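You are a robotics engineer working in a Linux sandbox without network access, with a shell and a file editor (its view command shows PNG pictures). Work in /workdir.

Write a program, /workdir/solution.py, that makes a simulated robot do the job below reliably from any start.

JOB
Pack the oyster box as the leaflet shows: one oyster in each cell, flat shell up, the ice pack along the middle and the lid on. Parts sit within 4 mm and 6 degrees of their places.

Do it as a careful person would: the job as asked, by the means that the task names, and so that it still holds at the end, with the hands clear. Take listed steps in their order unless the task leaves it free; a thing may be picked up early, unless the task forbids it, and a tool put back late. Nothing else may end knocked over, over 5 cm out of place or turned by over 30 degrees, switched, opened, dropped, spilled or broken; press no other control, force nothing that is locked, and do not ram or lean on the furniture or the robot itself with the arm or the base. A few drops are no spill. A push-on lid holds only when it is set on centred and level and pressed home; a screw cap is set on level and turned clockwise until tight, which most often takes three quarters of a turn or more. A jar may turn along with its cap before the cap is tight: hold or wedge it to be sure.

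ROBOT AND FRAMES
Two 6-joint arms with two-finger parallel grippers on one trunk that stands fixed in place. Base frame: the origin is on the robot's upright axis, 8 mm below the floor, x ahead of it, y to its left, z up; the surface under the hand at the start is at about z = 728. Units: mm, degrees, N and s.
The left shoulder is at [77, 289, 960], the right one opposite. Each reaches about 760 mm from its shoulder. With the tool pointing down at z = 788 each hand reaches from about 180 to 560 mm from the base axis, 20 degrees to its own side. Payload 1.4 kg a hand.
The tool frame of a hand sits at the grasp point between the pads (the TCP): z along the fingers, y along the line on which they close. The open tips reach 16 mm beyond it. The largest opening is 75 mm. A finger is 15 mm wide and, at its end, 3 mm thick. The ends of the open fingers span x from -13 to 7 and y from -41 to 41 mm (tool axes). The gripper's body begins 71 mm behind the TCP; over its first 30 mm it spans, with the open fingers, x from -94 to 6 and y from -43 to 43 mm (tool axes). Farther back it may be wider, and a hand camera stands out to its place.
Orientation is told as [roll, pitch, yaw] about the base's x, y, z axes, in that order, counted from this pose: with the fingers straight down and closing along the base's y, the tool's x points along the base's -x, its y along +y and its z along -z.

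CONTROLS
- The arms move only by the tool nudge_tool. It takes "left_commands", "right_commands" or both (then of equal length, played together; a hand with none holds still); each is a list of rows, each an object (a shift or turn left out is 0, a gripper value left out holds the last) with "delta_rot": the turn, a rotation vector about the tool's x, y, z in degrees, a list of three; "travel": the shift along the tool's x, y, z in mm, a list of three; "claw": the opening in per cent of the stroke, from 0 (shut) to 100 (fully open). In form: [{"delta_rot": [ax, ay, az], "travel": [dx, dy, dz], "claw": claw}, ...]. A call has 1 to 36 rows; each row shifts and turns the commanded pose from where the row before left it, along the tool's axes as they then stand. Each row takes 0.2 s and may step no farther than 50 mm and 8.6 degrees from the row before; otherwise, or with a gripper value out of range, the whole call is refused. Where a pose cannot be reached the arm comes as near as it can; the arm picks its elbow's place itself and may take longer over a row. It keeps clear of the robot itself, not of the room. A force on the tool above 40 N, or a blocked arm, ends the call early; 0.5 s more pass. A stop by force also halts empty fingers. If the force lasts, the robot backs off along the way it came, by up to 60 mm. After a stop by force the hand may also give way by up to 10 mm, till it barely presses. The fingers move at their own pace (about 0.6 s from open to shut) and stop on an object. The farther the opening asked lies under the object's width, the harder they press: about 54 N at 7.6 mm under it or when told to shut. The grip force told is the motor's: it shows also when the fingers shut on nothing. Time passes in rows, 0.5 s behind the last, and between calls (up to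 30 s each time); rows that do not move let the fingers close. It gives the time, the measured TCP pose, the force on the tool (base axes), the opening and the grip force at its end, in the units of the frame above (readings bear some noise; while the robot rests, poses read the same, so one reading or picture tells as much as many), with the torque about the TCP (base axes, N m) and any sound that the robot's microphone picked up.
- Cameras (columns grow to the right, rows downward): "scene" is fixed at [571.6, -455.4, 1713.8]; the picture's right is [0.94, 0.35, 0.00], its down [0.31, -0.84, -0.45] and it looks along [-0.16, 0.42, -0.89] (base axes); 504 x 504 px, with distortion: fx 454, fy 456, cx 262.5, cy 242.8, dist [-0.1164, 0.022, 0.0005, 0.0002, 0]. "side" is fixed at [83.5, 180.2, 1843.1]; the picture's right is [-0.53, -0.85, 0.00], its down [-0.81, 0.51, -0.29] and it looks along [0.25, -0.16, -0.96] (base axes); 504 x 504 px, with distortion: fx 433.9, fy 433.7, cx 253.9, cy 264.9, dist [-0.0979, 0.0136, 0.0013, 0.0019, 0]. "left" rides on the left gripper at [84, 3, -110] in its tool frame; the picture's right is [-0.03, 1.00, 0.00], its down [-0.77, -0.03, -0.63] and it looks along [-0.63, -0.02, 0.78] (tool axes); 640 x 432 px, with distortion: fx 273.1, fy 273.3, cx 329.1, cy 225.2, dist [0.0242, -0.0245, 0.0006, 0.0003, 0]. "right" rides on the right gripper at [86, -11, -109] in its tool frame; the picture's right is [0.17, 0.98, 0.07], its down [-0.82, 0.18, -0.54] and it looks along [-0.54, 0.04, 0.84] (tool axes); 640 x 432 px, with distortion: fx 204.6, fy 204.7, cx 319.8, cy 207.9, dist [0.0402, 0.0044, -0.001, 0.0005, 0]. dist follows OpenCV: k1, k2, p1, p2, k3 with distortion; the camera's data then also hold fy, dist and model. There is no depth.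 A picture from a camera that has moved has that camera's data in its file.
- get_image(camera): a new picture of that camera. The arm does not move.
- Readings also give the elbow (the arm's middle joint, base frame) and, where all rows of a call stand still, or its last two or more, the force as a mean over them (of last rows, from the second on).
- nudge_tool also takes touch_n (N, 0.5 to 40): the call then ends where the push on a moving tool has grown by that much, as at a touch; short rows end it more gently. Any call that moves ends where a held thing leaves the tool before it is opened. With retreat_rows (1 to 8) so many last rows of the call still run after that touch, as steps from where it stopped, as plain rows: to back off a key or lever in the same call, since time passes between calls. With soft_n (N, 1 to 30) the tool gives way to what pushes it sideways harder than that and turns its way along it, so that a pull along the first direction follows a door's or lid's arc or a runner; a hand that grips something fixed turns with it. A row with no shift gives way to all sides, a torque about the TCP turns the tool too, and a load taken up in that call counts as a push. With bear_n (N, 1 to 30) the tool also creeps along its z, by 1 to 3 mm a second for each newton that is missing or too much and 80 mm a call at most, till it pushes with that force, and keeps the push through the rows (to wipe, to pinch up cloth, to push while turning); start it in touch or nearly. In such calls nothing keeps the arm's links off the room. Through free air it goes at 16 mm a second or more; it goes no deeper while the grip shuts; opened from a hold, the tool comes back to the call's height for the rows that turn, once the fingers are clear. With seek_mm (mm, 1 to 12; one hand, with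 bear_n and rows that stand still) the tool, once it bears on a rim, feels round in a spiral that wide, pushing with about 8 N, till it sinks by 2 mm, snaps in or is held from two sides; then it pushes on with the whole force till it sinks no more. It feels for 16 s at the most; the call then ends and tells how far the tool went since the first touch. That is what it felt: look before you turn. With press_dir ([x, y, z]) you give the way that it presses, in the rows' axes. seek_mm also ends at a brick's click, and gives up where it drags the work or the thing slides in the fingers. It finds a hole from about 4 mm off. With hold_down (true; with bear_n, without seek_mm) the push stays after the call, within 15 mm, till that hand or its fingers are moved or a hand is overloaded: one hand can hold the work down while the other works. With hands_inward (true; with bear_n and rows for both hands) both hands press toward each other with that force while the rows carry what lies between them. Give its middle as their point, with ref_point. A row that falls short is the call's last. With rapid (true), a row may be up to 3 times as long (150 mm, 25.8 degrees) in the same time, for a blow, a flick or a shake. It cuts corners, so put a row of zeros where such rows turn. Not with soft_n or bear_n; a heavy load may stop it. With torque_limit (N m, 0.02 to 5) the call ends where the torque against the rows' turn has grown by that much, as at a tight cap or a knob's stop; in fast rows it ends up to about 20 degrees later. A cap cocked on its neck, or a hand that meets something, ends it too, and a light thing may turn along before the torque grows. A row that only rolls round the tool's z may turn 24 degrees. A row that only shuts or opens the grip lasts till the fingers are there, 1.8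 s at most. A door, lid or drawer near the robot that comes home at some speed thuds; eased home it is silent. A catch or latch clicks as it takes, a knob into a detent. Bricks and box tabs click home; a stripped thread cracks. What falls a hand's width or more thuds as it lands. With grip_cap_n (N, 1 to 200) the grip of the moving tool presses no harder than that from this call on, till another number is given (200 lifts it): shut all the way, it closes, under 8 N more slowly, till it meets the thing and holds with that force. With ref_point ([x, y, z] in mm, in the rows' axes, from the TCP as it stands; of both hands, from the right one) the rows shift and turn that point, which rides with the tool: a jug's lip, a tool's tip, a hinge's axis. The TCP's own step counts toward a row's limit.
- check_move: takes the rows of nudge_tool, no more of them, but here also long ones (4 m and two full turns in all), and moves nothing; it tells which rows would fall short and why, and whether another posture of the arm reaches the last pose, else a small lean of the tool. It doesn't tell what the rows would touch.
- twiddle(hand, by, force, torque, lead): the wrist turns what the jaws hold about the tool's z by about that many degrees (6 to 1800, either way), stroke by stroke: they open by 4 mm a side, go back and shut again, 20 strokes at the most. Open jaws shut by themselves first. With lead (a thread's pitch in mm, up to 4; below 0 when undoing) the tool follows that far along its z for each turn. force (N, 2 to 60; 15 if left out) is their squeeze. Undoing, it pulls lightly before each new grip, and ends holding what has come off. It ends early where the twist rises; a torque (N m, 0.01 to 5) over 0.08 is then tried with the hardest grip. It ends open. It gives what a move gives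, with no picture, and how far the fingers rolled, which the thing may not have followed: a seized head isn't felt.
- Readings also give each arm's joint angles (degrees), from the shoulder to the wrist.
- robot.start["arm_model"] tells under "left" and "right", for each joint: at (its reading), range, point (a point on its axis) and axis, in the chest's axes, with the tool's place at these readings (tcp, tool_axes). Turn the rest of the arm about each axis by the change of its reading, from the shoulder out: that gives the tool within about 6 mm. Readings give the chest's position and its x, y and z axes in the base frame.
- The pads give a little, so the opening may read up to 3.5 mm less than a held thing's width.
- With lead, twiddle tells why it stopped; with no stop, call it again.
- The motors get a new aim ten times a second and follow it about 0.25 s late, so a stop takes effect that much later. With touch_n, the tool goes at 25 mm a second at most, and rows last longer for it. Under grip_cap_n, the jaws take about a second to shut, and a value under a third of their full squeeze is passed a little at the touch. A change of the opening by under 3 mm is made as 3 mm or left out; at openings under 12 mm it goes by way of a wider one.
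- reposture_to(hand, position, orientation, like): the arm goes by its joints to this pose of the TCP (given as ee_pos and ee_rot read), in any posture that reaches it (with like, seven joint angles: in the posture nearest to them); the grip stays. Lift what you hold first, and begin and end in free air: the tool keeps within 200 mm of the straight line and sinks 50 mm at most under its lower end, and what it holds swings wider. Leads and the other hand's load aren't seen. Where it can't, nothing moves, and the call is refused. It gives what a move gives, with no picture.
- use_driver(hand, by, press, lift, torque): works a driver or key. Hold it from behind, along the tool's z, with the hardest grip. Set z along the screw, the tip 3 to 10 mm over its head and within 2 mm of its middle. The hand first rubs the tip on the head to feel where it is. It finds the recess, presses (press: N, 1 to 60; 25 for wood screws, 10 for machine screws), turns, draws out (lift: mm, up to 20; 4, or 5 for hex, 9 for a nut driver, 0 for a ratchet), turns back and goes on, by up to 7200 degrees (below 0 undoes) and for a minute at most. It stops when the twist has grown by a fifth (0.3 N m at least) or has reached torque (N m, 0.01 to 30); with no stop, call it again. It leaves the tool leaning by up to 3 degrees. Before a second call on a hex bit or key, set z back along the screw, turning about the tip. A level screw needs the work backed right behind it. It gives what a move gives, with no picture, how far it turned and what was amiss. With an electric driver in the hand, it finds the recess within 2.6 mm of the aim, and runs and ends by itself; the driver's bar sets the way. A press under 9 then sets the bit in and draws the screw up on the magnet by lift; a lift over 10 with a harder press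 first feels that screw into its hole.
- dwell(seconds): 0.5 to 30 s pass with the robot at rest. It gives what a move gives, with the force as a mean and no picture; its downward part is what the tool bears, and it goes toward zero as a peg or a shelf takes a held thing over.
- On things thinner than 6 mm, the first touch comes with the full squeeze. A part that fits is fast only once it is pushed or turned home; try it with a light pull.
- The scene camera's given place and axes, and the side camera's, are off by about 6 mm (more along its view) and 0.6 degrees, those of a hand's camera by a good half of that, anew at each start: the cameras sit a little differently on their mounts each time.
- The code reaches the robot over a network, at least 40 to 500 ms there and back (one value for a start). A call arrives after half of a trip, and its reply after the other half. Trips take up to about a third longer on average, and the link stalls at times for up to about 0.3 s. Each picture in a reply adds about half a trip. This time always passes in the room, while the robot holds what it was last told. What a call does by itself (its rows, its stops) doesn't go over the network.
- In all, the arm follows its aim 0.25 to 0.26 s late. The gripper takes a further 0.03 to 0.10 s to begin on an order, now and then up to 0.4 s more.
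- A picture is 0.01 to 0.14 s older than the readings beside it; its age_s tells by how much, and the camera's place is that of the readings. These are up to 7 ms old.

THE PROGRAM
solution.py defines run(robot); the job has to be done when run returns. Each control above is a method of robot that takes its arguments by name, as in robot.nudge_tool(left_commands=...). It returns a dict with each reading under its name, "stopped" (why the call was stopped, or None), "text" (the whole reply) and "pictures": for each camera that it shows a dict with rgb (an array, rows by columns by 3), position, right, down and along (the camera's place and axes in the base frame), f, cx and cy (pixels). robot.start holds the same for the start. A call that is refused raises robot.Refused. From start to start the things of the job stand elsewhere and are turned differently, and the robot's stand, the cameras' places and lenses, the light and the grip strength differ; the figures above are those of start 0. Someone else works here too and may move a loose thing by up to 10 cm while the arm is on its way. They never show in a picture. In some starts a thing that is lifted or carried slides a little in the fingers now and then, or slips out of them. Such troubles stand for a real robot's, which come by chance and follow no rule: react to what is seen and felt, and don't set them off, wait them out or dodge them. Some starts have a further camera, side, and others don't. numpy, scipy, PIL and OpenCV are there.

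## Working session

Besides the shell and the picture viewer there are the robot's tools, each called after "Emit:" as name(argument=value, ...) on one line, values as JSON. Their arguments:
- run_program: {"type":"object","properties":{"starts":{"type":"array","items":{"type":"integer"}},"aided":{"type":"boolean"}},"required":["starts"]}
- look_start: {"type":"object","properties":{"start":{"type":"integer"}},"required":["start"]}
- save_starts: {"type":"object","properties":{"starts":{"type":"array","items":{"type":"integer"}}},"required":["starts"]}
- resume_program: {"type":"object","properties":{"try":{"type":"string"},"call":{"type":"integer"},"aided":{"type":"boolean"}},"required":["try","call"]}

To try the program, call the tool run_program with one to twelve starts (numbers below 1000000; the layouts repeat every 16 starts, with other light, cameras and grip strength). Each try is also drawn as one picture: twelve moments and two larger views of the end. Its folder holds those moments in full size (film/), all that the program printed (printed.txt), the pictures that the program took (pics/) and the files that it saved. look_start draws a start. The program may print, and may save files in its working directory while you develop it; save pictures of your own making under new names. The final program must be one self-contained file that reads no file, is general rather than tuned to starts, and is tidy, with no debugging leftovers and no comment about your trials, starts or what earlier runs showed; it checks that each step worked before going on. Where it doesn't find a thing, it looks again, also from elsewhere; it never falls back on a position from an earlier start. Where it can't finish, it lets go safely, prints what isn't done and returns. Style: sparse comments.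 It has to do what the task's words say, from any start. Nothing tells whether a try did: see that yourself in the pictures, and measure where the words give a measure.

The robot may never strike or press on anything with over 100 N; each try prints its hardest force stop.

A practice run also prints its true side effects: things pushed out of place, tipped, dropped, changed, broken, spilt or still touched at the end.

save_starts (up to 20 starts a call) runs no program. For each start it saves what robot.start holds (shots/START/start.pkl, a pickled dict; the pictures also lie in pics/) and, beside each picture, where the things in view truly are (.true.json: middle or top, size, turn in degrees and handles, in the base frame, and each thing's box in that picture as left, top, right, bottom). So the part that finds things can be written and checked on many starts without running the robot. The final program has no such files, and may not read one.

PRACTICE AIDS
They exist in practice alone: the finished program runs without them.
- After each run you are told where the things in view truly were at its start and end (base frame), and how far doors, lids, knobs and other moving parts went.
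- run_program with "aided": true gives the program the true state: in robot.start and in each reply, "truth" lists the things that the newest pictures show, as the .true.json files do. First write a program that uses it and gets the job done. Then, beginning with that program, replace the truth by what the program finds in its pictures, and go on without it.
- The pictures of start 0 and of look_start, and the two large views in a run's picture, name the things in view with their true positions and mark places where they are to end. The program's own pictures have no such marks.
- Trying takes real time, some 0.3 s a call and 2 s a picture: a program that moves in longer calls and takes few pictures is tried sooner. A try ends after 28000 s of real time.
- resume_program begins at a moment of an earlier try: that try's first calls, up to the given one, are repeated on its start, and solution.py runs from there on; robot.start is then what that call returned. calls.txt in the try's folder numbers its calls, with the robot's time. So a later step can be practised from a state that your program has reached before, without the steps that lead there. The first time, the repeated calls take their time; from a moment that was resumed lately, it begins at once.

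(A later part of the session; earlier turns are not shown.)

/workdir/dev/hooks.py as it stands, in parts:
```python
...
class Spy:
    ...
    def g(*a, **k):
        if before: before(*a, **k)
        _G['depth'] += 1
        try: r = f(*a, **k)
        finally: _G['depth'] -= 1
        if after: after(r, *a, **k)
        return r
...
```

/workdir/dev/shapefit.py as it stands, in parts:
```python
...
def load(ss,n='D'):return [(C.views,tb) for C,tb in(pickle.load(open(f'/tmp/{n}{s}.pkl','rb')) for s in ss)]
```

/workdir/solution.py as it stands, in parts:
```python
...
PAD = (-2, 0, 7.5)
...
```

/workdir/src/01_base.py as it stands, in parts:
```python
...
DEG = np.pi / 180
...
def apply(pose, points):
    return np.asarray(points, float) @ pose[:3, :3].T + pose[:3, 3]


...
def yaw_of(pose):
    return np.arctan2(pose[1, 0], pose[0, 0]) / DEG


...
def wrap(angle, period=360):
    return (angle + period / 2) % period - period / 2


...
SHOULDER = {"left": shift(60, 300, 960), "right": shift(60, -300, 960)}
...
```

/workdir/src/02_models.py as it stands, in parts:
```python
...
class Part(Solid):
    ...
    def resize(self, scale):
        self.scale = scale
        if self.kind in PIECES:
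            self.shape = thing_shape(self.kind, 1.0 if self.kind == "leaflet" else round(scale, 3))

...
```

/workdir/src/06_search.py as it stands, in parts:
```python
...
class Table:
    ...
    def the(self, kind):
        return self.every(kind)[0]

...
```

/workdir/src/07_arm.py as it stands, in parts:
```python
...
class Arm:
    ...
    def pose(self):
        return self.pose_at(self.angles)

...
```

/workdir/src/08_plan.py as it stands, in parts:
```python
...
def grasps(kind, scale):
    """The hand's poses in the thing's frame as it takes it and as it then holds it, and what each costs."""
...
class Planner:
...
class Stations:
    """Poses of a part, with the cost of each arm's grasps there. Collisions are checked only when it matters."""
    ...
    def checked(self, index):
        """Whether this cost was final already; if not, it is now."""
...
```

```bash
cd /workdir && cat src/08_plan.py src/09_job.py
```

```text
# ---------------------------------------------------------------- planning

# Where the pads may take a thing, how high, its width there, the way that they close, and how far the hand may lean.
Grip = namedtuple("Grip", "places height width yaw pitch roll")
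GRIPS = {
    "long divider": Grip([(x, 0) for x in (0, -14, 14, -66, 66)], 28, 4, 0, 30, 8),
    "short divider": Grip([(x, 0) for x in (-22, 22, -55, 55)], 28, 4, 0, 30, 8),
    "oyster": Grip([(-8, 0)], 21, 51.5, 0, 40, 8),
    "ice pack": Grip([(x, 0) for x in (0, -22, 22, -45, 45, -70, 70)], 11.5, 54, 0, 45, 12),
    "lid": Grip([(x, 0) for x in (0, -15, 15)], 22.5, 15.4, 0, 30, 12),
    "block": Grip([(x, y) for x in (-75, 75) for y in (-47, 47)], 18, 16, 90, 40, 0),
}
PAD = (-2, 0, 7.5)
Leg = namedtuple("Leg", "part arm taking holding goal")
TRUNK = Solid(TRUNK_SHAPE, np.eye(4))


@lru_cache(None)
def grasps(kind, scale):
    """The hand's poses in the thing's frame as it takes it and as it then holds it, and what each costs."""
    grip, taking, holding, costs = GRIPS[kind], [], [], []
    for (x, y), yaw, pitch, roll in itertools.product(grip.places, (0, 180), range(-grip.pitch, grip.pitch + 1, 5),
                                                      np.unique(np.linspace(-grip.roll, grip.roll, 5))):
        place = shift(x * scale, y * scale, grip.height * scale + 0.05 * abs(pitch))
        hand = turn_z(grip.yaw + yaw) @ turn_y(pitch) @ DOWN @ inverse(shift(*PAD))
        taking.append(place @ turn_x(roll) @ hand)
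        holding.append(taking[-1] if kind == "oyster" else place @ hand)
        costs.append((pitch / 20) ** 2 + (roll / 6) ** 2 + (x / 40) ** 2)
    return np.array(taking), np.array(holding), np.array(costs)


def room(arm, q, scene, gap=None, enough=15.0):
    """The least distance between the arm, with its load, and anything else."""
    least = enough
    for k, (solid, margin) in enumerate(zip(arm.solids(q, gap), (10, 10, 10, 0, 5, 0))):
        for other in scene + [TRUNK] * (k > 1):
            least = min(least, solid.clearance(other, enough + margin) - margin)
    return least


def information(view, part, scene):
    """What a view would tell of a part's pose, in units of 2 mm and one degree."""
    edges = Edges(view, part, scene)
    jacobian = edges.jacobian(part.pose) * (2, 2, 2, 1, 1, 1)
    return 0.05 * jacobian.T * edges.length @ jacobian


class Planner:
    def __init__(self, arms, table):
        self.arms, self.table, self.random = arms, table, np.random.default_rng(0)

    def other(self, arm):
        return self.arms[arm is self.arms[0]]

    def things(self, *ignored):
        return self.table.without(*ignored) + [Solid(TOP_SHAPE, shift(z=self.table.height))]

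    def obstacles(self, arm):
        return self.things(*[each.load for each in self.arms]) + self.other(arm).solids()

    def in_box(self, poses):
        return covers(self.table.the("box").corners, poses[..., :3, 3])

    def rise(self, poses):
        """How far a thing has to be lifted from there to be free."""
        over_rim = self.table.height + RIM * self.table.scale + 14 - poses[..., 2, 3]
        return np.maximum(30, self.in_box(poses) * over_rim)

    def route(self, arm, goal, gap=None):
        """Waypoints on a free way to these joint angles."""
        scene, start = self.obstacles(arm), arm.angles
        margin = min(room(arm, start, scene), room(arm, goal, scene, gap)) - 3

        def free(a, b):
            path = np.linspace(a, b, int(np.max(np.abs(b - a) / (2.5, 2.5, 3, 5, 5, 10))) + 2)
            return all(room(arm, q, scene, gap) > margin for q in path[1:])

        def lifted(q, angle):
            return [np.clip(q + (0, -angle, 0, angle, 0, 0), JOINT_LOW, JOINT_HIGH)] * (angle > 0)

        drawn_in = np.r_[(start[0] + goal[0]) / 2, 0, 100, 75, (start[4:] + goal[4:]) / 2]
        for middle in ([], [drawn_in], [arm.home]):
            for first, last in sorted(itertools.product((0, 6, 14, 26), repeat=2), key=sum):
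                waypoints = lifted(start, first) + middle + lifted(goal, last) + [goal]
                if all(free(a, b) for a, b in zip([start] + waypoints, waypoints)):
                    return waypoints
        raise Trouble(f"there is no free way for the {arm.side} arm")

    def viewpoint(self, arms, parts, known=(), keep_clear=()):
        """The arm and the joint angles whose picture would add most to the known views of these parts."""
        choices = []
        for arm in arms:
            scene = self.obstacles(arm) + list(keep_clear)
            screens = self.table.parts + self.other(arm).solids()[:5] + [TRUNK]
            before = [np.eye(6) + sum(information(view, part, screens) for view in known) for part in parts]
            candidates = (q for q in self.postures_facing(arm, parts[0].middle) if room(arm, q, scene, enough=30) > 28)
            for q in itertools.islice(candidates, 50):
                view = copy(arm.lens)
                view.pose = arm.pose_at(q) @ arm.mount
                gain = sum(np.linalg.slogdet(old + information(view, part, screens))[1] - np.linalg.slogdet(old)[1]
                           for old, part in zip(before, parts))
                choices.append((gain / len(parts) - np.abs(q - arm.q).max() / 200, arm, q))
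        if not choices:
            raise Trouble(f"no hand can look at the {parts[0].kind}")
        return max(choices, key=lambda choice: choice[0])[1:]

    def postures_facing(self, arm, point, count=3000):
        """Joint angles at which the camera faces the point, the nearest first."""
        poses = np.tile(np.eye(4), (count, 1, 1))
        angles = self.random.uniform(-1, 1, (count, 3)) * (180, 35, 35)
        poses[:, :3, :3] = Rotation.from_euler("zyx", angles, degrees=True).as_matrix() @ DOWN[:3, :3]
        rays = unit(self.random.uniform((-0.45, -0.4, 1), (0.45, -0.05, 1), (count, 3)))
        sights = apply(arm.mount, rays * np.linspace(190, 550, count)[:, None])
        poses[:, :3, 3] = point - np.einsum("nij,nj->ni", poses[:, :3, :3], sights)
        q = arm.solve(poses)
        return q[(joint_room(q) > 2) & (poses[:, 2, 3] > self.table.height + 100)]

    def opening(self, arm, part, pose):
        """The finger gap that leaves as much room to the part as to its neighbours."""
        width, q, scene = GRIPS[part.kind].width * self.table.scale, arm.solve(pose), self.things(part)[:-1]
        if joint_room(q) < 0:
            raise Trouble(f"the {arm.side} arm does not reach there")
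        gaps = np.minimum(width + np.arange(24, 5, -3), STROKE)
        return max(gaps, key=lambda gap: min((gap - width) / 2, round(room(arm, q, scene, gap)) + 2))

    def surely_table(self):
        return np.vstack([part.corners for part in self.table.parts])

    def relay_spots(self, part):
        """Poses on the ice or on the table at which a thing may be put down to be taken anew."""
        grid = Area((200, -300), (640, 300), 20).grid.reshape(-1, 2)
        spots = np.array([shift(x, y, self.table.height) for x, y in grid[covers(self.surely_table(), grid, 30)]])
        spots = (spots[:, None] @ [turn_z(yaw) for yaw in range(0, 360, 20)]).reshape(-1, 4, 4)
        for other in self.table.without(part):
            near = np.flatnonzero(covers(other.corners, spots[:, :3, 3], -part.shape.radius - 10))
            points = outlines(part.shape.corners, spots[near])
            on_ice = covers(other.corners, points, 10).all(1) & (other.kind == "pan")
            spots[near[on_ice], 2, 3] += ICE_LEVEL
            spots = np.delete(spots, near[covers(other.corners, points, -10).any(1) & ~on_ice], 0)
        return spots[self.random.permutation(len(spots))[:1200]]

    def reach_costs(self, poses, hands):
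        """For each pose of a thing, each arm and each grasp: how near the joints come to their limits."""
        low = poses[:, None] @ hands
        high = low.copy()
        high[..., 2, 3] += self.rise(poses)[:, None]
        spare = np.stack([np.minimum(joint_room(arm.solve(low)), joint_room(arm.solve(high))) for arm in self.arms], 1)
        return np.where(spare > 3, 12 / np.maximum(spare, 3), np.inf)

    def carry(self, part, goals):
        """The next carry that brings the part toward one of the goals, if there is one."""
        taking, holding, costs = grasps(part.kind, self.table.scale)
        if part.kind == "ice pack":
            costs = np.where(np.abs(holding[:, 0, 3]) < 36, costs, np.inf)
        start, end = Stations(self, part, [part.pose], taking, costs), Stations(self, part, goals, holding)
        total, leg = self.choose([start, end])
        if total > 10 and part.kind in ("oyster", "ice pack") and len(spots := self.relay_spots(part)):
            on_table = spots[:, 2, 3, None, None] < self.table.height + 1
            relay = Stations(self, part, spots, holding, 8 + 3 * on_table), Stations(self, part, spots, taking, costs)
            total, leg = min((total, leg), self.choose([start, *relay, end]), key=lambda choice: choice[0])
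        return leg

    def choose(self, plan):
        """The least cost of going by these stations, and the first leg of that way."""
        while True:
            total, picks = cheapest(plan)
            if total == np.inf:
                return total, None
            if all([stations.checked(index) for stations, index in picks]):
                stations, (place, arm, grasp) = picks[1]
                taking, holding, _ = grasps(stations.part.kind, self.table.scale)
                return total, Leg(stations.part, self.arms[arm], taking[grasp], holding[grasp], stations.poses[place])

    def ease(self, part, poses):
        """The cost of the best grasp of the part at each pose, whatever is in the way."""
        taking, _, costs = grasps(part.kind, self.table.scale)
        easy = np.flatnonzero(costs < 3.5)
        easy = self.random.choice(easy, min(len(easy), 80), replace=False)
        return Stations(self, part, poses, taking[easy], costs[easy]).costs.min((1, 2))

    def slides(self, part, reach, *ignored):
        """Straight ways on which the part can slide over the table: four poses on each, and what each costs."""
        steps = np.arange(-reach, reach + 1, 12)
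        moves = np.array(list(itertools.product(steps, steps, range(-24, 25, 8))))
        moves = moves[covers(self.surely_table(), part.pose[:3, 3] + moves, 12)]
        moves = moves[np.linalg.norm(moves[:, :2], axis=1) < 1.2 * reach]
        ways = np.array([[shift(share * x, share * y) @ part.pose @ turn_z(share * yaw)
                          for share in (0.25, 0.5, 0.75, 1)] for x, y, yaw in moves])
        free = np.ones(len(ways), bool)
        for other in self.table.without(part, *self.table.riders(part), *ignored):
            if part.clearance(other, 2 * reach) < 1.5 * reach:
                for k, margin in ((3, 9), (2, 6), (1, 3), (0, 0)):
                    free[free] = ~covers(other.corners, outlines(self.bulk(part), ways[free, k]), -margin).any(1)
        return ways[free], np.linalg.norm(moves[free] / (40, 40, 15), axis=1)

    def bulk(self, part):
        return apply(inverse(part.pose), np.vstack([each.corners for each in (part, *self.table.riders(part))]))

    def slide(self, part, goals, extra, *ignored):
        taking, holding, costs = grasps(part.kind, self.table.scale)
        return self.choose([Stations(self, part, [part.pose], taking, costs, ignored),
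                            Stations(self, part, goals, holding, extra[:, None, None], ignored)])[1]

    def slides_into_reach(self, part):
        """The slides that bring a part nearer: of its block if it stands in one, and of the lid if that is in the way."""
        lid, block = self.table.the("lid"), self.table.the("block")
        if part not in self.table.riders(block):
            ways, costs = self.slides(part, 156)
            return [self.slide(part, ways[:, -1], costs + 3 * self.ease(part, ways[:, -1]))]
        ways, costs = self.slides(block, 180, lid)
        for rider in self.table.riders(block)[::-1]:
            costs = costs + 1.5 * self.ease(rider, ways[:, -1] @ inverse(block.pose) @ rider.pose)
            ways, costs = ways[costs < np.inf], costs[costs < np.inf]
        lid_ways, lid_costs = self.slides(lid, 108)
        lid_goals = np.vstack([[lid.pose], lid_ways[:, -1]])
        lid_costs = np.r_[0, 2 + lid_costs + self.ease(lid, lid_goals[1:]) / 2]
        best = np.inf, [None]
        for k in np.argsort(costs)[:150]:
            swept = np.vstack([apply(pose, self.bulk(block)) for pose in ways[k, 1:]])
            extra = np.where(covers(swept, outlines(lid.shape.corners, lid_goals), -9).any(1), np.inf, lid_costs)
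            if costs[k] + extra.min() < best[0]:
                legs = [self.slide(lid, lid_goals[[extra.argmin()]], np.zeros(1))] if extra.argmin() else []
                legs.append(self.slide(block, ways[[k], -1], np.zeros(1), lid))
                best = (costs[k] + extra.min(), legs) if all(legs) else best
        return best[1]


class Stations:
    """Poses of a part, with the cost of each arm's grasps there. Collisions are checked only when it matters."""

    def __init__(self, planner, part, poses, hands, extra=0.0, ignored=()):
        self.arms, self.scene = planner.arms, planner.things(part, *ignored)
        self.part, self.poses, self.hands, self.done = part, np.array(poses), hands, set()
        batches = np.array_split(self.poses, len(poses) // 100 + 1)
        self.costs = extra + np.vstack([planner.reach_costs(batch, hands) for batch in batches])

    def checked(self, index):
        """Whether this cost was final already; if not, it is now."""
        if index in self.done:
            return True
        self.done.add(index)
        arm, gap = self.arms[index[1]], GRIPS[self.part.kind].width * self.part.scale + 6
        space = room(arm, arm.solve(self.poses[index[0]] @ self.hands[index[2]]), self.scene, gap, 6)
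        self.costs[index] += 8 / (space + 3) if space > -2.2 else np.inf
        return False


def cheapest(plan):
    """The least cost of a plan of one or two carries, and the entry that it uses at each of its stations."""
    def least(costs):
        return np.unravel_index(costs.argmin(), costs.shape)

    first = plan[0].costs + plan[1].costs
    if len(plan) == 2:
        index = least(first)
        return first[index], list(zip(plan, [(0, *index[1:]), index]))
    second = plan[2].costs + plan[3].costs.min(0)
    totals = first.min((1, 2)) + second.min((1, 2))
    spot = totals.argmin()
    down, up = least(first[spot]), least(second[spot])
    goal = plan[3].costs[:, up[0], up[1]].argmin()
    return totals[spot], list(zip(plan, [(0, *down), (spot, *down), (spot, *up), (goal, *up)]))


# ---------------------------------------------------------------- the job

# Poses of the left hand (place, roll, pitch, yaw) for the first look around; the right hand's are their counterparts.
SURVEY = [(300, 150, 980, 0, 0, 0), (420, 130, 930, 0, -20, -10), (380, 160, 900, 0, 0, -100),
          (400, 420, 880, -15, 0, -90), (350, 520, 900, -15, -15, -25), (330, 520, 900, 0, -10, 20),
          (300, 500, 930, 0, 0, 120), (400, 350, 900, 15, 0, 100), (450, 380, 900, 0, -25, 0),
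          (320, 350, 900, 0, 8, 0), (430, 250, 870, 20, -5, -30), (350, 120, 900, 10, 0, 65)]
DOUBT_IN_HAND = {"long divider": (3, 0.6, 3, 1, 2.5, 0.6), "short divider": (3, 0.6, 3, 1, 2.5, 0.6),
                 "oyster": (2.5, 1, 2.5, 4, 6, 5), "ice pack": (3, 1, 2.5, 1.5, 4, 1), "lid": (3, 1, 2, 1, 2.5, 1)}


class Job:
    def __init__(self, robot):
        self.arms, self.table = [Arm(robot, side) for side in SHOULDER], Table()
        self.planner, self.views = Planner(self.arms, self.table), []

    # Looking

    def picture(self, arm):
        view = arm.picture()
        view.mask([arm.solids()[3], TRUNK] + self.planner.other(arm).solids()[:5])
        return view

    def tour(self, arm):
        views = []
        for x, y, z, roll, pitch, yaw in SURVEY:
            if arm.side == "right":
                y, roll, yaw = 20 - 0.8 * y, -roll, -yaw
            q = backward(arm.side, shift(x, y, z) @ turn_z(yaw) @ turn_y(pitch) @ turn_x(roll) @ DOWN)
            arm.travel([np.clip(q, JOINT_LOW + 0.1, JOINT_HIGH - 0.1)], gap=STROKE)
            views.append(arm.picture())
        arm.travel([arm.home])
        return views

    def survey(self):
        table = self.table
        for arm in self.arms:
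            arm.resync()
        self.arms[1].travel([self.arms[1].home])
        for arm in self.arms:
            views = self.tour(arm)
            trim_camera(arm, views)
            self.views += views
        calibration = Calibration(self.arms, self.views)
        for width in (20, 12, 8, 4, 2, 1, 0.7, 0.5, 0.5):
            calibration.step(width)
        table.find_lid(self.views)
        for kind in ("box", "ice pack", None):
            for width in (3, 2, 1.5, 1):
                calibration.step(width, table, table.parts)
            if kind:
                table.find(kind, self.views)
        table.find_leaflet(self.views)
        rough = table.find_dividers(self.views)
        self.views += self.look(self.arms[:1], rough, 3, self.views)
        self.views += self.look(self.arms[1:], [table.the("ice pack")], 2, self.views)
        calibration = Calibration(self.arms, self.views)
        for width in (3, 2, 1.5, 1, 0.7, 0.6, 0.6):
            calibration.step(width, table, table.parts[:3])
        table.parts += table.find_dividers(self.views)
        for part in table.parts[-4:]:
            align(part, self.views, table.parts, level(5, 2, 1))
        table.find_oysters(self.views)
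        table.find_pan(self.views, np.array([part.middle for part in table.every("oyster")]))

    def look(self, arms, parts, count, known=()):
        views = []
        for _ in range(count):
            arm, q = self.planner.viewpoint(arms, parts, [*known, *views])
            self.move(arm, q, STROKE)
            views.append(self.picture(arm))
        return views

    def confirm(self, part, views):
        """Corrects the pose of a standing part from these views."""
        twin = part.at(part.pose)
        if not convincing(align(twin, views, self.table.without(part), level(4, 3, 120 / part.shape.radius))):
            raise Trouble(f"the {part.kind} is not where it was")
        part.pose = twin.pose

    def inspect(self, arm, watcher=None):
        """Finds the box and the held part, as they stand to the hand."""
        part, box = arm.load, self.table.the("box")
        views = [self.picture(arm)] + [self.picture(watcher) for _ in range(bool(watcher))]
        part.pose = arm.pose @ arm.held
        if self.planner.in_box(part.pose):
            self.confirm(box, views[-1:] if part.kind == "lid" else views[:1])
        for view in views[1:]:
            register(view, [box], self.table.parts, (1, 1, 1, 0.25, 0.25, 0.25))
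        if not convincing(align(part, views, self.table.parts, DOUBT_IN_HAND[part.kind])):
            raise Trouble(f"the {part.kind} is not in the fingers as it was")
        arm.held = inverse(arm.pose) @ part.pose

    # Moving

    def move(self, arm, q, gap=None):
        other = self.planner.other(arm)
        if joint_room(q) < 0:
            raise Trouble(f"the {arm.side} arm does not reach there")
        if not other.load and np.abs(other.q - other.home).max() > 5:
            other.travel(self.planner.route(other, other.home))
        arm.travel(self.planner.route(arm, q, gap), 30 if arm.load else 40, gap)

    def pick(self, arm, part, taking, holding):
        rise = self.planner.rise(part.pose)
        self.move(arm, arm.solve(raised(part.pose @ taking, rise + 10)), STROKE)
        self.confirm(part, [self.picture(arm)])
        hand = part.pose @ taking
        gap = self.planner.opening(arm, part, hand)
        back = unit(UP - hand[2, 1] * hand[:3, 1])
        arm.steer(shift(*back * 24) @ hand, gap=gap)
        arm.settle(shift(*back * 24) @ hand, 1.5)
        arm.settle(hand, 1.0, 3)
        arm.set_gap(0)
        width = GRIPS[part.kind].width * self.table.scale
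        arm.load, arm.held = part, inverse(holding)
        arm.steer(raised(part.pose @ holding, rise))

    def put(self, arm, goal):
        part, box, watcher = arm.load, self.table.the("box"), None
        anchor = box if self.planner.in_box(goal) else TRUNK
        place, rise = inverse(anchor.pose) @ goal, self.planner.rise(goal)

        def hand(height):
            return raised(anchor.pose @ place, height) @ inverse(arm.held)

        self.move(arm, arm.solve(hand(rise)))
        if part.kind not in ("oyster", "ice pack"):
            part.pose = arm.pose @ arm.held
            watcher, q = self.planner.viewpoint([self.planner.other(arm)], [part, box],
                                                keep_clear=arm.solids(arm.solve(hand(0))))
            self.move(watcher, q, STROKE)
        self.inspect(arm, watcher)
        arm.settle(hand(rise - 9))
        if "divider" in part.kind:
            arm.settle(hand(44), rounds=3)
            self.inspect(arm, watcher)
            arm.settle(hand(40), rounds=3)
            for height in (26, 12):
                arm.steer(hand(height), 5)
        elif part.kind != "lid":
            arm.settle(hand(8), rounds=2)
            self.inspect(arm)
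            arm.settle(hand(5), rounds=3)
        arm.steer(hand(-2), 4)
        if watcher:
            arm.press(-UP * (25 if part.kind == "lid" else 10))
        part.pose, arm.load = anchor.pose @ place, None
        arm.set_gap(self.planner.opening(arm, part, arm.pose))
        arm.steer(raised(arm.pose, rise), 10)
        arm.set_gap(STROKE)
        self.confirm(part, [self.picture(each) for each in (arm, watcher) if each])
        return anchor is box

    def bring(self, part, places):
        box = self.table.the("box")
        while True:
            arm, taking, holding, goal = self.planner.first_leg(part, box.pose @ np.array(places))
            self.pick(arm, part, taking, holding)
            if self.put(arm, goal):
                return

    def places(self, x, y, z, yaws=(0, 180)):
        return [shift(*np.multiply((x, y, z), self.table.scale)) @ turn_z(yaw) for yaw in yaws]
```

```bash
cd /workdir && cat dev/hooks.py dev/off.py dev/t_plan.py dev/x_1.py dev/x_2.py dev/ed.py dev/build.py dev/t_all.py; ls /tmp/G*.pkl
```

```text
# ---- dev hooks
import pickle as _pickle, time as _time
np.set_printoptions(precision=2, suppress=True, linewidth=200)
_out = open('out.txt', 'w')
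def P(*a): print(*a, file=_out, flush=True)
class Spy:
    def __init__(s, robot):
        s.r = robot; s.start = robot.start; s.Refused = robot.Refused; s.n = 0; s.f = open('texts.txt', 'w'); s.truth = robot.start.get('truth'); s.t = 0
    def __getstate__(s): return {}
    def __getattr__(s, name):
        if name.startswith('__'): raise AttributeError(name)
        def call(**k):
            t = _time.time(); r = getattr(s.r, name)(**k); s.n += 1; s.t = r.get('time_s', s.t)
            if r.get('truth'): s.truth = r['truth']
            print(s.n, name, {a: len(b) if 'commands' in a else b for a, b in k.items()}, 'real %.1f' % (_time.time() - t), r['text'].replace('\n', ' | '), file=s.f, flush=True)
            return r
        return call
import os as _os, glob as _glob, traceback as _tb
_G = {'spy': None, 'depth': 0, 'k': 0}
def _err(a, b):
    t = to_twist(shift(*-b[:3, 3]) @ a @ inverse(b) @ shift(*b[:3, 3])); return '[%.1f %.1f %.1f|%.1f %.1f %.1f]' % tuple(t)
def L(*a): P('%d t%.0f' % (_G['spy'].n, _G['spy'].t) + ' ' * _G['depth'], *a)
def _wrap(cls, name, before=None, after=None):
    f = getattr(cls, name) if cls else globals()[name]
    def g(*a, **k):
        if before: before(*a, **k)
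        _G['depth'] += 1
        try: r = f(*a, **k)
        finally: _G['depth'] -= 1
        if after: after(r, *a, **k)
        return r
    setattr(cls, name, g) if cls else globals().__setitem__(name, g)
_follow = open('follow.pkl', 'wb'); _aligns = open('aligns.pkl', 'wb')
def _b_follow(s, *a, **k): _G['from'] = s.angles
def _a_follow(r, s, path, *a, **k): _pickle.dump((_G['spy'].n, s.side, _G['from'], np.array(path), r, s.angles, s.trim.copy(), s.load and s.load.kind), _follow); _follow.flush()
_wrap(Arm, 'follow', _b_follow, _a_follow)
_wrap(Arm, 'steer', lambda s, p, *a, **k: _G.update(e=_err(s.pose, p)), lambda r, s, p, *a, **k: L('steer', _G['e'], '->', _err(s.pose, p)))
_wrap(Arm, 'press', lambda s, *a, **k: _G.update(p=s.pose), lambda r, s, f, *a, **k: L('press', f, 'moved', _err(s.pose, _G['p'])))
_wrap(Arm, 'set_gap', None, lambda r, s, g, *a, **k: L('gap %.1f -> %.1f F %.0f' % (g, s.gap, s.reading('gripper_force'))))
_wrap(Arm, 'read', None, lambda r, s, rep: [L('TEXT', l) for l in rep.get('text', '').split('\n') if any(w in l.lower() for w in ('sound', 'heard', 'short', 'stop', 'click', 'thud'))] if _G['spy'] else 0)
_wrap(Job, 'pick', lambda s, arm, p, g, *a, **k: L('PICK', arm.side, p.kind, p.pose[:3, 3].round(), 'x%.0f p%.0f r%.0f' % (apply(g, PAD)[0], np.arcsin(g[2, 0]) / DEG, np.arcsin(g[2, 1]) / DEG)))
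_wrap(Job, 'put', lambda s, arm, goal, *a, **k: L('PUT', arm.load.kind, goal[:3, 3].round()))
def _bare(v):
    v = copy(v); v.arm = None; v.rgb = cv2.imencode('.jpg', v.rgb[..., ::-1], [1, 97])[1]; return v
def _lite(p): return (p.kind, p.pose.copy()) if isinstance(p, Part) and p.kind != 'pan' else None
def _b_align(part, *a, **k): _G['a'] = part.pose
def _a_align(r, part, views, scene, spread, *a, **k):
    if len(views) > 4 or _G.get('quiet'): return
    _G['k'] += 1; L('align#%d' % _G['k'], part.kind, '%.2f %.0f' % r, to_twist(inverse(_G['a']) @ part.pose).round(1))
    _pickle.dump((_G['k'], _G['job'].table.scale, part.kind, _G['a'], part.pose, [_bare(v) for v in views], [_lite(p) for p in scene if p is not part and _lite(p)], spread), _aligns); _aligns.flush()
_wrap(None, 'align', _b_align, _a_align)
_wrap(None, 'best_fit', lambda *a, **k: _G.update(quiet=1), lambda r, *a, **k: _G.update(quiet=0))
def save(job):
    keep = [(a.robot, a.reply) for a in job.arms]
    for a in job.arms: a.robot, a.reply = None, {k: v for k, v in a.reply.items() if k != 'pictures'}
    views, first = job.views, not _glob.glob('ck_*')
    if not first: job.views = []
    _pickle.dump(job, open('ck_%d.pkl' % _G['spy'].n, 'wb')); L('checkpoint'); job.views = views
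    for a, k in zip(job.arms, keep): a.robot, a.reply = k
class _Un(_pickle.Unpickler):
    def find_class(s, m, n): return globals()[n] if n in globals() and isinstance(globals()[n], type) and 'numpy' not in m else super().find_class(m, n)
def begin(robot, resume=None):
    import sys, types
    if __name__ not in sys.modules or getattr(sys.modules[__name__], 'Job', 0) is not Job:
        m = types.ModuleType('sol_dev'); m.__dict__.update(globals()); sys.modules['sol_dev'] = m
        for c in list(globals().values()):
            if isinstance(c, type) and c.__module__ == __name__: c.__module__ = 'sol_dev'
    robot = _G['spy'] = Spy(robot)
    if resume:
        job = _Un(open(f'/workdir/runs/{resume[0]}/ck_{resume[1]}.pkl', 'rb')).load(); robot.n = resume[1]
        for a in job.arms: a.robot = robot; a.read(robot.start)
    else: job = Job(robot)
    _G['job'] = job
    return job
"""offline helpers: exec all of src, load surveys"""
import glob,pickle,sys,os,time,types
for _f in sorted(glob.glob('/workdir/src/*.py')):exec(compile(open(_f).read(),_f,'exec'))
np.set_printoptions(precision=2,suppress=True,linewidth=200)
from truth import start,truth
from mont import mont
def survey(s):
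    D,st=pickle.load(open(glob.glob(f'/workdir/runs/00[78]_start{s}/survey.pkl')[0],'rb'))
    r=types.SimpleNamespace(start=st);arms=[Arm(r,h) for h in SHOULDER];V=[]
    for d in D:
        v=View.__new__(View);v.__dict__.update(d);v.arm=arms[d['arm']=='right'];V.append(v)
    return arms,V
def draw(v,pts,sc=1,col=(0,255,0),im=None):
    if im is None:
        im=v.rgb[...,::-1].astype(np.uint8).copy();m=~v.free.repeat(4,0).repeat(4,1)[:im.shape[0],:im.shape[1]];im[m]=im[m]*.7+(0,0,40)
        im=cv2.resize(im,None,fx=sc,fy=sc,interpolation=cv2.INTER_CUBIC if sc>1 else cv2.INTER_AREA)
    if len(pts):
      px=v.project(pts)
      for p in px[np.abs(px).max(1)<2000]:cv2.circle(im,tuple(int(x) for x in((p+.5)*sc*16-8)),8,col,-1,cv2.LINE_AA,4)
    return im
def show(v,parts,sc=1):return draw(v,np.vstack([Edges(v,p,parts).points for p in parts]),sc)
def rect(v,T,xr,yr,res):
    X,Y=np.meshgrid(np.arange(xr[0],xr[1],res),np.arange(yr[1],yr[0],-res))
    px=v.project(apply(T,np.stack([X,Y,0*X],-1)));im=sample(v.rgb,px)[...,::-1].copy();im[~v.contains(px)]=0
    return im
def crop(v,part,scene,n=240,pad=1.25,dots=True):
    px=v.project(apply(part.pose,part.shape.corners));c=(px.max(0)+px.min(0))/2;sc=n/min(np.ptp(px,axis=0).max()*pad,700)
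    M=np.array([[sc,0,n/2-sc*c[0]],[0,sc,n/2-sc*c[1]]]);im=cv2.warpAffine(draw(v,[]),M,(n,n),flags=cv2.INTER_CUBIC)
    if dots:
      for p in Edges(v,part,scene).pixels:cv2.circle(im,tuple(int(x) for x in(M@[*p,1])*16),10,(0,255,0),-1,cv2.LINE_AA,4)
    return im
KIND={'oyster box':'box','cupped oyster':'oyster','box lid':'lid','divider block':'block'}
def true_parts(s):
    out={}
    for s2 in(s%16,s%16+16):
        for t in truth(s2):
            k=KIND.get(t['name'],t['name'])
            if not any(np.linalg.norm(p[:2,3]-t['centre'][:2])<8 for p in out.get(k,[])):out.setdefault(k,[]).append(shift(*t['centre'][:2],t['foot_top_z'][0])@turn_z(t['yaw']+(-90 if k=='oyster' else 0)))
            if k=='box':out['k']=(t['size'][0]+t['size'][1])/474
    return out
class Un(pickle.Unpickler):
    def find_class(s,m,n):return globals()[n] if m=='sol_dev' else super().find_class(m,n)
def rundir(r):return sorted(glob.glob(f'/workdir/runs/{r}' if '_' in str(r) else f'/workdir/runs/*_start{r}'))[-1]
def ck(r,n=None):
    n=n or min(int(f.split('_')[-1][:-4]) for f in glob.glob(rundir(r)+'/ck_*'));j=Un(open(f'{rundir(r)}/ck_{n}.pkl','rb')).load();j.table.resize(j.table.height,j.table.scale);return j
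def stream(r,name):
    f=open(f'{rundir(r)}/{name}.pkl','rb')
    while True:
        try:yield Un(f).load()
        except EOFError:return
def aligns(r):
    for n,k,kind,a,b,V,sc,sp in stream(r,'aligns'):
        for v in V:v.rgb=cv2.imdecode(v.rgb,1)[...,::-1].copy()
        yield n,Part(kind,k,a),Part(kind,k,b),V,[Part(x,k,p) for x,p in sc],sp
from off import *
def desc(g):
    z=g[:3,2];return 'x%.0f p%.0f r%.0f'%(apply(g,PAD)[0],np.arcsin(g[2,0])/DEG,np.arcsin(g[2,1])/DEG)
for s in map(int,sys.argv[1:]):
    C,tb=pickle.load(open(f'/tmp/G{s}.pkl','rb'));tb.resize(tb.height,tb.scale);pl=Planner(C.arms,tb);k=tb.scale;box=tb.the('box');t=time.time()
    for a in C.arms:a.q=a.aim=a.home
    def go(p,places):
        goals=[box.pose@x for x in places]
        print(p.kind[:2],end=':')
        for n in range(4):
            l=pl.carry(p,goals)
            if not l:
                for l in pl.slides_into_reach(p):
                    if not l:print('FAIL',end=' ');p.pose=goals[0];return
                    print('slide',l.part.kind,desc(l.taking),(l.goal-l.part.pose)[:2,3],round(wrap(yaw_of(l.goal)-yaw_of(l.part.pose))),end=',');l.part.move(l.goal,tb.riders(l.part))
                continue
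            X=l.goal;print(l.arm.side[0].upper(),desc(l.taking),end=',' if X[2,3]>tb.height+1 else 'T,');p.pose=X
            if pl.in_box(X):break
        print(end='| ')
    both=lambda x,y,z,w=0:[shift(x*k,y*k,z*k)@turn_z(w+a) for a in(0,180)]
    print(s,end=' ')
    go(tb.the('long'),both(0,0,FLOOR))
    for p,x in zip(tb.every('short'),(-41,41)):go(p,both(x,0,FLOOR,90))
    O=tb.every('oyster');tk,hd,base=grasps('oyster',k);S=pl.reach_costs(np.array([o.pose for o in O]),tk)+base;R=[]
    for w in(90,-90):
        cells=np.array([shift(x*k,y*k,FLOOR*k)@turn_z(w) for x,y in CELLS]);E=pl.reach_costs(box.pose@cells,hd)
        c=np.minimum((S[:,None]+E).min((2,3)),8+(E+base).min((1,2)).clip(0,50));i,j=linear_sum_assignment(c);R.append((c[i,j].sum(),c[i,j],cells[j]))
    _,c,cells=min(R,key=lambda r:r[0])
    for i in np.argsort(c):go(O[i],[cells[i]])
    go(tb.the('ice pack'),both(0,0,DIVIDER_TOP));go(tb.the('lid'),both(0,0,RIM-LID_PLUG));print('t %.0f'%(time.time()-t),flush=True)
def run(robot):
    job=begin(robot);tb=job.table
    try:
        job.survey();save(job)
        job.bring(tb.the('long'),job.places(0,0,FLOOR));save(job)
        for p,x in zip(tb.every('short'),(-41,41)):job.bring(p,job.places(x,0,FLOOR,(90,-90)));save(job)
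    except Exception:P(_tb.format_exc())
def run(robot):
    job=begin(robot,('010_start27',64));tb=job.table;arm=job.arms[0];pl=job.planner;k=tb.scale
    try:
        b=tb.the('block');R=[]
        V=job.look([arm],[b],2);job.confirm(b,V)
        for x,y,yaw,pitch in itertools.product((-75,75),(-46,46),(90,-90),range(-45,46,5)):
            g=shift(x*k,y*k,19.5*k)@turn_z(yaw)@turn_y(pitch)@DOWN@inverse(shift(*PAD));q=arm.solve(raised(b.pose@g,20))
            if joint_room(q)>2:
                r=room(arm,arm.solve(b.pose@g),pl.things(b),36);L(x,y,yaw,pitch,q,r);R.append((r,g))
        g=max(R,key=lambda r:r[0])[1]
        job.move(arm,arm.solve(raised(b.pose@g,25)),75)
        job.confirm(b,[job.picture(arm)]+V);h=b.pose@g
        arm.steer(raised(h,14),gap=36);arm.settle(h,rounds=2);job.picture(arm);arm.set_gap(0);job.picture(arm)
        h=arm.pose
        for d in(-12,-25):arm.steer(shift(d,0,0)@h,4);L(arm.reading('contact_force'))
        job.picture(arm)
        arm.steer(shift(-25,0,8)@h,4);L(arm.reading('contact_force'));job.picture(arm);arm.steer(shift(-25,0,0)@h,4)
        arm.steer(shift(-25,25,0)@h,4);job.picture(arm)
        arm.set_gap(36);arm.steer(raised(arm.pose,30));job.picture(arm)
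    except Exception:P(_tb.format_exc())
"""small editing helper"""
import glob
class F:
    def __init__(s,n):s.p=glob.glob(f'/workdir/src/{n:02d}_*.py')[0] if isinstance(n,int) else '/workdir/dev/'+n;s.s=open(s.p).read()
    def r(s,a,b,n=1):
        assert s.s.count(a)==n or(n==0 and a in s.s),(s.p,a,s.s.count(a));s.s=s.s.replace(a,b);return s.w()
    def span(s,a,b,t):
        i=s.s.index(a);j=s.s.index(b,i+1) if b else len(s.s);s.s=s.s[:i]+t+s.s[j:];return s.w()
    def w(s):open(s.p,'w').write(s.s);return s
import sys,glob
s=''.join(open(f).read() for f in sorted(glob.glob('/workdir/src/*.py')))
for f in sys.argv[1:]:s+='\n'+open(f'/workdir/dev/{f}.py').read()
compile(s,'solution.py','exec');open('/workdir/solution.py','w').write(s)
from off import *
for s in map(int,sys.argv[1:]):
    t=time.time();arms,V=survey(s);T=true_parts(s)
    for a in arms:trim_camera(a,[v for v in V if v.arm is a])
    C=Calibration(arms,V);tb=Table()
    for w in(20,12,8,4,2,1,.7,.5,.5):C.step(w)
    try:
        tb.find_lid(V)
        for w in(3,2,1.5,1):C.step(w,tb,tb.parts)
        tb.find('box',V)
        for w in(3,2,1.5,1):C.step(w,tb,tb.parts)
        tb.find('ice pack',V)
        for w in(3,2,1.5,1,.7,.6,.6):C.step(w,tb,tb.parts)
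        tb.find_leaflet(V);tb.parts+=tb.find_dividers(V);tb.find_oysters(V);tb.find_pan(V,np.array([p.middle for p in tb.every('oyster')]))
    except Trouble as e:print(s,e)
    B=T['box'][0];G=B@turn_z(180*round((yaw_of(tb.parts[1].pose)-yaw_of(B))/180))@inverse(tb.parts[1].pose);T['pan']=T['ice pan']
    print(s,'%.3f'%(tb.scale/T['k']),np.array([support(p,V,tb.parts).share for p in tb.parts[:3]]),end=' ')
    for p in tb.parts[4:]:
        Q=G@p.pose
        print(p.kind[:2],'%.0f/%.0f'%min([(np.linalg.norm(X[:2,3]-Q[:2,3]),wrap(yaw_of(Q)-yaw_of(X),{'oyster':360,'pan':90}.get(p.kind,180))) for X in T.get(p.kind,[Q])]),end=' ')
    print('t %.0f'%(time.time()-t),flush=True)
    for a in arms:a.robot=None;a.reply={k:v for k,v in a.reply.items() if k!='pictures'}
    pickle.dump((C,tb),open(f'/tmp/G{s}.pkl','wb'))
/tmp/G16.pkl
/tmp/G17.pkl
/tmp/G18.pkl
/tmp/G19.pkl
/tmp/G20.pkl
/tmp/G21.pkl
/tmp/G22.pkl
/tmp/G23.pkl
/tmp/G24.pkl
/tmp/G25.pkl
/tmp/G26.pkl
/tmp/G27.pkl
/tmp/G28.pkl
/tmp/G29.pkl
/tmp/G30.pkl
/tmp/G31.pkl
```

```bash
cd /workdir && ls runs/010_start24 runs/010_start24/film pics v | head -80; cat dev/truth.py dev/mont.py; sed -n 1,70p runs/010_start24/out.txt | cut -c1-150
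```

```text
pics:

runs/010_start24:
aligns.pkl
calls.txt
ck_133.pkl
ck_169.pkl
ck_65.pkl
ck_99.pkl
film
film.png
follow.pkl
out.txt
pics
printed.txt
solution.py
texts.txt

runs/010_start24/film:
00_0s.png
01_17s.png
02_49s.png
03_68s.png
04_93s.png
05_123s.png
06_178s.png
07_236s.png
08_279s.png
09_336s.png
10_401s.png
11_457s.png

v:
a.png
b.png
layouts.png
import json,os,pickle
def truth(s):
    T={}
    for c in ['scene','side','left','right']:
        f=f'/workdir/shots/{s}/pics/000_{c}.true.json'
        if os.path.exists(f):
            for t in json.load(open(f))['things']: T[(t['name'],tuple(t['centre']))]=t
    return list(T.values())
def start(s): return pickle.load(open(f'/workdir/shots/{s}/start.pkl','rb'))
import sys,cv2,numpy as np
def mont(files,out,cols=2,scale=1.0):
    ims=[cv2.imread(f) if isinstance(f,str) else f for f in files]
    ims=[cv2.resize(i,None,fx=scale,fy=scale,interpolation=cv2.INTER_CUBIC if scale>1 else cv2.INTER_AREA) for i in ims]
    h=max(i.shape[0] for i in ims);w=max(i.shape[1] for i in ims)
    rows=(len(ims)+cols-1)//cols
    M=np.zeros((rows*h,cols*w,3),np.uint8)
    for k,i in enumerate(ims):
        M[k//cols*h:k//cols*h+i.shape[0],k%cols*w:k%cols*w+i.shape[1]]=i
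    cv2.imwrite(out,M)
if __name__=='__main__':
    mont(sys.argv[4:],sys.argv[1],int(sys.argv[2]),float(sys.argv[3]))
65 t192 checkpoint
65 t192 PICK left long divider [457. 365. 721.] x0 p0 r0
69 t231  align#1 long divider 0.98 195 [ 1.8  2.   0.  -0.  -0.  -0.4]
70 t234  steer [-1.5 2.8 16.4|-0.0 0.1 0.1] -> [0.1 0.2 0.8|-0.0 0.2 -0.0]
71 t236  steer [0.1 0.2 24.8|-0.0 0.2 -0.0] -> [-1.3 -0.6 0.8|0.1 0.2 -0.0]
72 t238  steer [-1.3 -0.6 0.8|0.1 0.2 -0.0] -> [1.5 1.0 0.7|0.1 -0.3 0.1]
73 t240  steer [1.5 1.0 0.7|0.1 -0.3 0.1] -> [-0.8 -1.1 -1.1|-0.2 0.4 -0.0]
74 t241  gap 0.0 -> 2.9 F 55
75 t244  steer [-0.4 -0.9 -31.0|-0.2 0.3 -0.0] -> [1.8 0.7 1.8|0.2 -0.4 -0.0]
75 t244 PUT long divider [367. 101. 719.]
79 t257  align#2 box 0.92 208 [ 0.2 -1.  -0.  -0.  -0.  -0.1]
79 t257  align#3 long divider 0.91 296 [-1.6  0.1 -2.2  0.2 -0.4 -0.2]
80 t260  steer [1.8 1.1 6.5|-0.3 0.5 -0.1] -> [-1.0 0.6 -0.4|0.0 0.1 0.1]
81 t262  steer [-1.0 0.6 -0.4|0.0 0.1 0.1] -> [-0.2 0.7 -1.5|-0.0 0.2 -0.2]
82 t264  steer [-0.2 0.7 -1.5|-0.0 0.2 -0.2] -> [-0.5 -0.5 0.4|0.1 -0.0 -0.3]
83 t266  steer [-0.5 -0.5 20.2|0.1 -0.0 -0.3] -> [-0.3 -0.8 -0.8|-0.1 -0.1 -0.1]
84 t268  steer [-0.3 -0.8 -0.8|-0.1 -0.1 -0.1] -> [0.2 -0.9 -0.2|0.1 -0.3 -0.1]
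86 t268  align#4 box 0.84 211 [-0.6 -0.4 -0.  -0.   0.  -0.2]
86 t268  align#5 long divider 0.86 295 [ 0.3 -0.   0.7  0.  -0.4 -0. ]
87 t271  steer [0.6 -0.6 4.6|-0.1 0.2 0.1] -> [-1.1 0.4 -0.5|-0.2 0.1 0.0]
88 t272  steer [-1.1 0.4 -0.5|-0.2 0.1 0.0] -> [-1.2 1.1 -0.6|0.2 -0.1 -0.1]
89 t274  steer [-1.2 1.1 -0.6|0.2 -0.1 -0.1] -> [-0.8 0.9 -0.6|0.2 0.2 0.0]
90 t276  steer [-0.8 0.9 13.4|0.2 0.2 0.0] -> [-0.7 -0.1 0.4|0.1 -0.0 -0.1]
91 t279  steer [-0.7 -0.1 14.4|0.1 -0.0 -0.1] -> [-0.2 0.4 0.8|-0.0 -0.1 0.2]
92 t281  steer [-0.2 0.4 14.8|-0.0 -0.1 0.2] -> [-1.8 1.0 0.9|0.0 0.3 0.0]
94 t285  press [ -0.  -0. -10.] moved [-0.5 -0.3 -0.6|0.1 -0.0 -0.0]
95 t286  gap 27.8 -> 27.8 F 0
96 t290  steer [0.0 -0.0 -72.9|0.0 0.0 0.0] -> [0.7 -0.3 2.2|-0.2 -0.6 0.0]
97 t291  gap 75.0 -> 74.9 F 0
99 t291  align#6 long divider 0.87 348 [ 3.2 -1.3  0.  -0.  -0.   0.1]
99 t291 checkpoint
99 t291 PICK left short divider [489. 384. 721.] x-21 p0 r0
102 t304  align#7 short divider 0.99 170 [ 3.7  1.   0.  -0.  -0.   0.3]
103 t306  steer [-3.4 5.3 16.8|0.3 0.2 -0.3] -> [-1.3 0.2 0.4|0.0 0.1 -0.0]
104 t309  steer [-1.3 0.2 24.4|0.0 0.1 -0.0] -> [-1.1 0.2 0.2|0.0 0.1 -0.0]
105 t311  steer [-1.1 0.2 0.2|0.0 0.1 -0.0] -> [-1.4 0.6 0.4|0.0 0.1 -0.0]
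106 t312  steer [-1.4 0.6 0.4|0.0 0.1 -0.0] -> [-0.0 1.2 0.7|0.2 -0.0 -0.0]
107 t314  gap 0.0 -> 2.6 F 55
108 t316  steer [0.3 0.8 -29.2|0.2 -0.1 -0.0] -> [2.0 1.2 3.4|0.3 -0.8 -0.0]
108 t316 PUT short divider [329.  92. 719.]
113 t336  align#8 box 0.94 179 [ 0.2  0.6 -0.  -0.   0.  -0.1]
113 t336  align#9 short divider 0.91 207 [-3.5 -0.3 -2.7 -0.1 -0.8 -0.1]
114 t339  steer [1.4 -6.5 8.3|0.3 -0.2 0.2] -> [-0.3 -0.7 0.8|-0.2 0.0 -0.1]
115 t341  steer [-0.3 -0.7 0.8|-0.2 0.0 -0.1] -> [-2.3 0.9 -4.2|0.4 0.6 -0.1]
116 t343  steer [-2.3 0.9 -4.2|0.4 0.6 -0.1] -> [1.0 -0.5 1.8|-0.4 -0.2 0.1]
117 t344  steer [1.0 -0.5 1.8|-0.4 -0.2 0.1] -> [-0.2 -0.5 0.2|-0.0 0.2 -0.1]
118 t347  steer [-0.2 -0.5 20.1|-0.0 0.2 -0.1] -> [-1.1 -0.2 -0.2|0.1 0.2 -0.1]
119 t348  steer [-1.1 -0.2 -0.2|0.1 0.2 -0.1] -> [1.1 -0.5 -0.4|-0.1 -0.2 0.0]
120 t350  steer [1.1 -0.5 -0.4|-0.1 -0.2 0.0] -> [-1.4 -1.3 0.1|0.1 0.1 -0.0]
122 t350  align#10 box 0.93 176 [-0.   1.3 -0.  -0.  -0.  -0.1]
122 t350  align#11 short divider 0.95 198 [ 0.6  0.4 -0.   0.5 -0.1 -0.1]
123 t353  steer [-0.9 -1.8 3.8|0.1 0.5 0.1] -> [-0.2 -0.4 0.7|0.1 0.2 0.1]
124 t355  steer [-0.2 -0.4 14.7|0.1 0.2 0.1] -> [-1.7 0.4 -1.6|-0.1 0.1 0.0]
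125 t358  steer [-1.7 0.4 12.4|-0.1 0.1 0.0] -> [-1.1 1.5 -0.8|0.1 0.2 -0.1]
126 t360  steer [-1.1 1.5 13.2|0.1 0.2 -0.1] -> [-1.6 1.1 1.5|0.3 0.4 -0.1]
128 t364  press [ -0.  -0. -10.] moved [0.3 0.3 -0.3|-0.1 -0.1 0.1]
129 t365  gap 27.8 -> 27.8 F 0
130 t369  steer [-0.0 0.0 -72.9|0.0 0.0 0.0] -> [0.1 -0.7 1.2|-0.2 -0.2 -0.1]
131 t370  gap 75.0 -> 74.9 F 0
133 t370  align#12 short divider 0.83 247 [ 0.1  1.7 -0.  -0.  -0.  -0.1]
133 t370 checkpoint
133 t370 PICK left short divider [522. 388. 721.] x-21 p0 r0
137 t389  align#13 short divider 0.95 173 [-2.5  2.8  0.   0.   0.   0.2]
138 t391  steer [-2.3 -1.7 17.9|0.6 0.1 -0.3] -> [-0.2 0.3 1.5|0.2 0.2 -0.1]
139 t393  steer [-0.2 0.3 1.5|0.2 0.2 -0.1] -> [0.2 -0.2 1.9|-0.1 0.1 -0.0]
140 t395  steer [0.2 -0.2 1.9|-0.1 0.1 -0.0] -> [-0.2 -0.4 -0.9|0.3 0.1 -0.1]
141 t397  steer [-0.2 -0.4 23.1|0.3 0.1 -0.1] -> [-0.6 -0.3 -0.0|0.2 0.2 -0.0]
142 t398  gap 0.0 -> 2.9 F 55
143 t401  steer [-0.5 -0.9 -29.9|0.2 0.2 -0.1] -> [2.1 0.3 2.9|0.2 -0.3 -0.0]
143 t401 PUT short divider [404. 108. 719.]
```

View /workdir/start0/pics/000_scene.png

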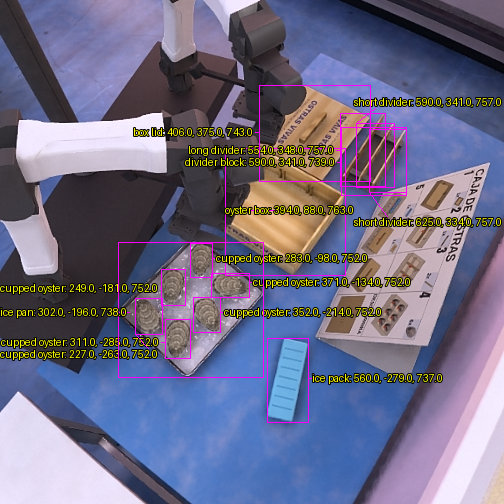

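```bash
cd /workdir/dev && export OMP_NUM_THREADS=1 OPENBLAS_NUM_THREADS=1 && cat > t_s.py <<'E'
from off import *
for s in range(16,32):
    C,tb=pickle.load(open(f'/tmp/G{s}.pkl','rb'));tb.resize(tb.height,tb.scale);pl=Planner(C.arms,tb);k=tb.scale
    def d(p,side):
        v=p.pose[:2,3]-SHOULDER[side][:2,3];return '%s(%.0f,%.0f) r%.0f a%.0f'%(p.kind[:3],*p.pose[:2,3],np.hypot(*v),wrap(yaw_of(p.pose)-np.arctan2(v[1],v[0])/DEG,180))
    p=tb.the('ice pack');tk,hd,c=grasps(p.kind,k);S=Stations(pl,p,[p.pose],tk,c);R=[]
    for a in C.arms:a.q=a.aim=a.home
    for i in np.argsort(S.costs[0,1])[:200]:
        if S.costs[0,1,i]<np.inf:S.checked((0,1,i));R.append((S.costs[0,1,i],i))
    def desc(g):return 'x%.0f p%.0f r%.0f'%(apply(g,PAD)[0],np.arcsin(g[2,0])/DEG,np.arcsin(g[2,1])/DEG)
    print(s,d(p,'right'),d(tb.the('box'),'left'),d(tb.the('lid'),'left'),d(tb.the('block'),'left'),'|',len(R),['%.1f '%c+desc(tk[i]) for c,i in sorted(R)[:1]])
E
python3 t_s.py
```

```text
16 ice(567,-278) r508 a-85 box(400,89) r400 a18 lid(411,377) r360 a64 blo(596,343) r537 a74 | 200 ['1.7 x0 p5 r0']
17 ice(565,-294) r505 a-74 box(464,82) r459 a31 lid(456,397) r408 a63 blo(651,343) r593 a72 | 200 ['1.8 x0 p5 r0']
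18 ice(702,-210) r649 a52 box(417,124) r398 a-64 lid(462,415) r418 a84 blo(667,439) r623 a76 | 13 ['11.7 x-44 p-45 r-6']
19 ice(587,-34) r590 a85 box(339,255) r282 a22 lid(209,547) r289 a39 blo(406,568) r437 a58 | 0 []
20 ice(732,-122) r695 a-34 box(473,135) r445 a16 lid(417,459) r391 a68 blo(600,473) r567 a74 | 4 ['inf x45 p-44 r12']
21 ice(672,-3) r681 a21 box(358,324) r299 a-86 lid(155,599) r313 a36 blo(382,605) r443 a48 | 30 ['7.6 x-42 p-40 r0']
22 ice(600,-199) r549 a70 box(438,140) r410 a30 lid(377,479) r364 a49 blo(576,406) r527 a66 | 200 ['3.5 x0 p20 r0']
23 ice(744,-47) r729 a12 box(406,243) r351 a-47 lid(319,566) r371 a60 blo(554,596) r576 a83 | 8 ['inf x-48 p-44 r-12']
24 ice(553,-107) r530 a81 box(366,101) r365 a44 lid(284,390) r241 a76 blo(491,384) r439 a86 | 200 ['2.5 x0 p10 r0']
25 ice(474,-204) r425 a75 box(326,129) r317 a35 lid(250,386) r209 a72 blo(437,489) r422 a86 | 200 ['1.5 x0 p5 r0']
26 ice(563,-232) r508 a52 box(488,54) r493 a15 lid(474,427) r433 a53 blo(652,284) r593 a80 | 200 ['2.2 x0 p-10 r0']
27 ice(644,-217) r589 a65 box(485,72) r482 a-55 lid(548,376) r494 a65 blo(725,345) r666 a75 | 111 ['6.2 x-22 p25 r6']
28 ice(612,-186) r563 a76 box(344,244) r289 a-77 lid(231,549) r302 a37 blo(495,578) r516 a35 | 200 ['3.6 x0 p10 r6']
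29 ice(568,-27) r577 a67 box(311,251) r256 a19 lid(178,580) r303 a32 blo(377,572) r418 a62 | 200 ['4.3 x0 p10 r6']
30 ice(572,-222) r518 a-21 box(447,106) r433 a67 lid(448,437) r412 a62 blo(629,381) r575 a69 | 200 ['2.2 x23 p-10 r0']
31 ice(633,-116) r602 a-16 box(333,234) r281 a25 lid(215,507) r259 a55 blo(432,554) r450 a48 | 138 ['4.2 x-21 p-25 r0']
```

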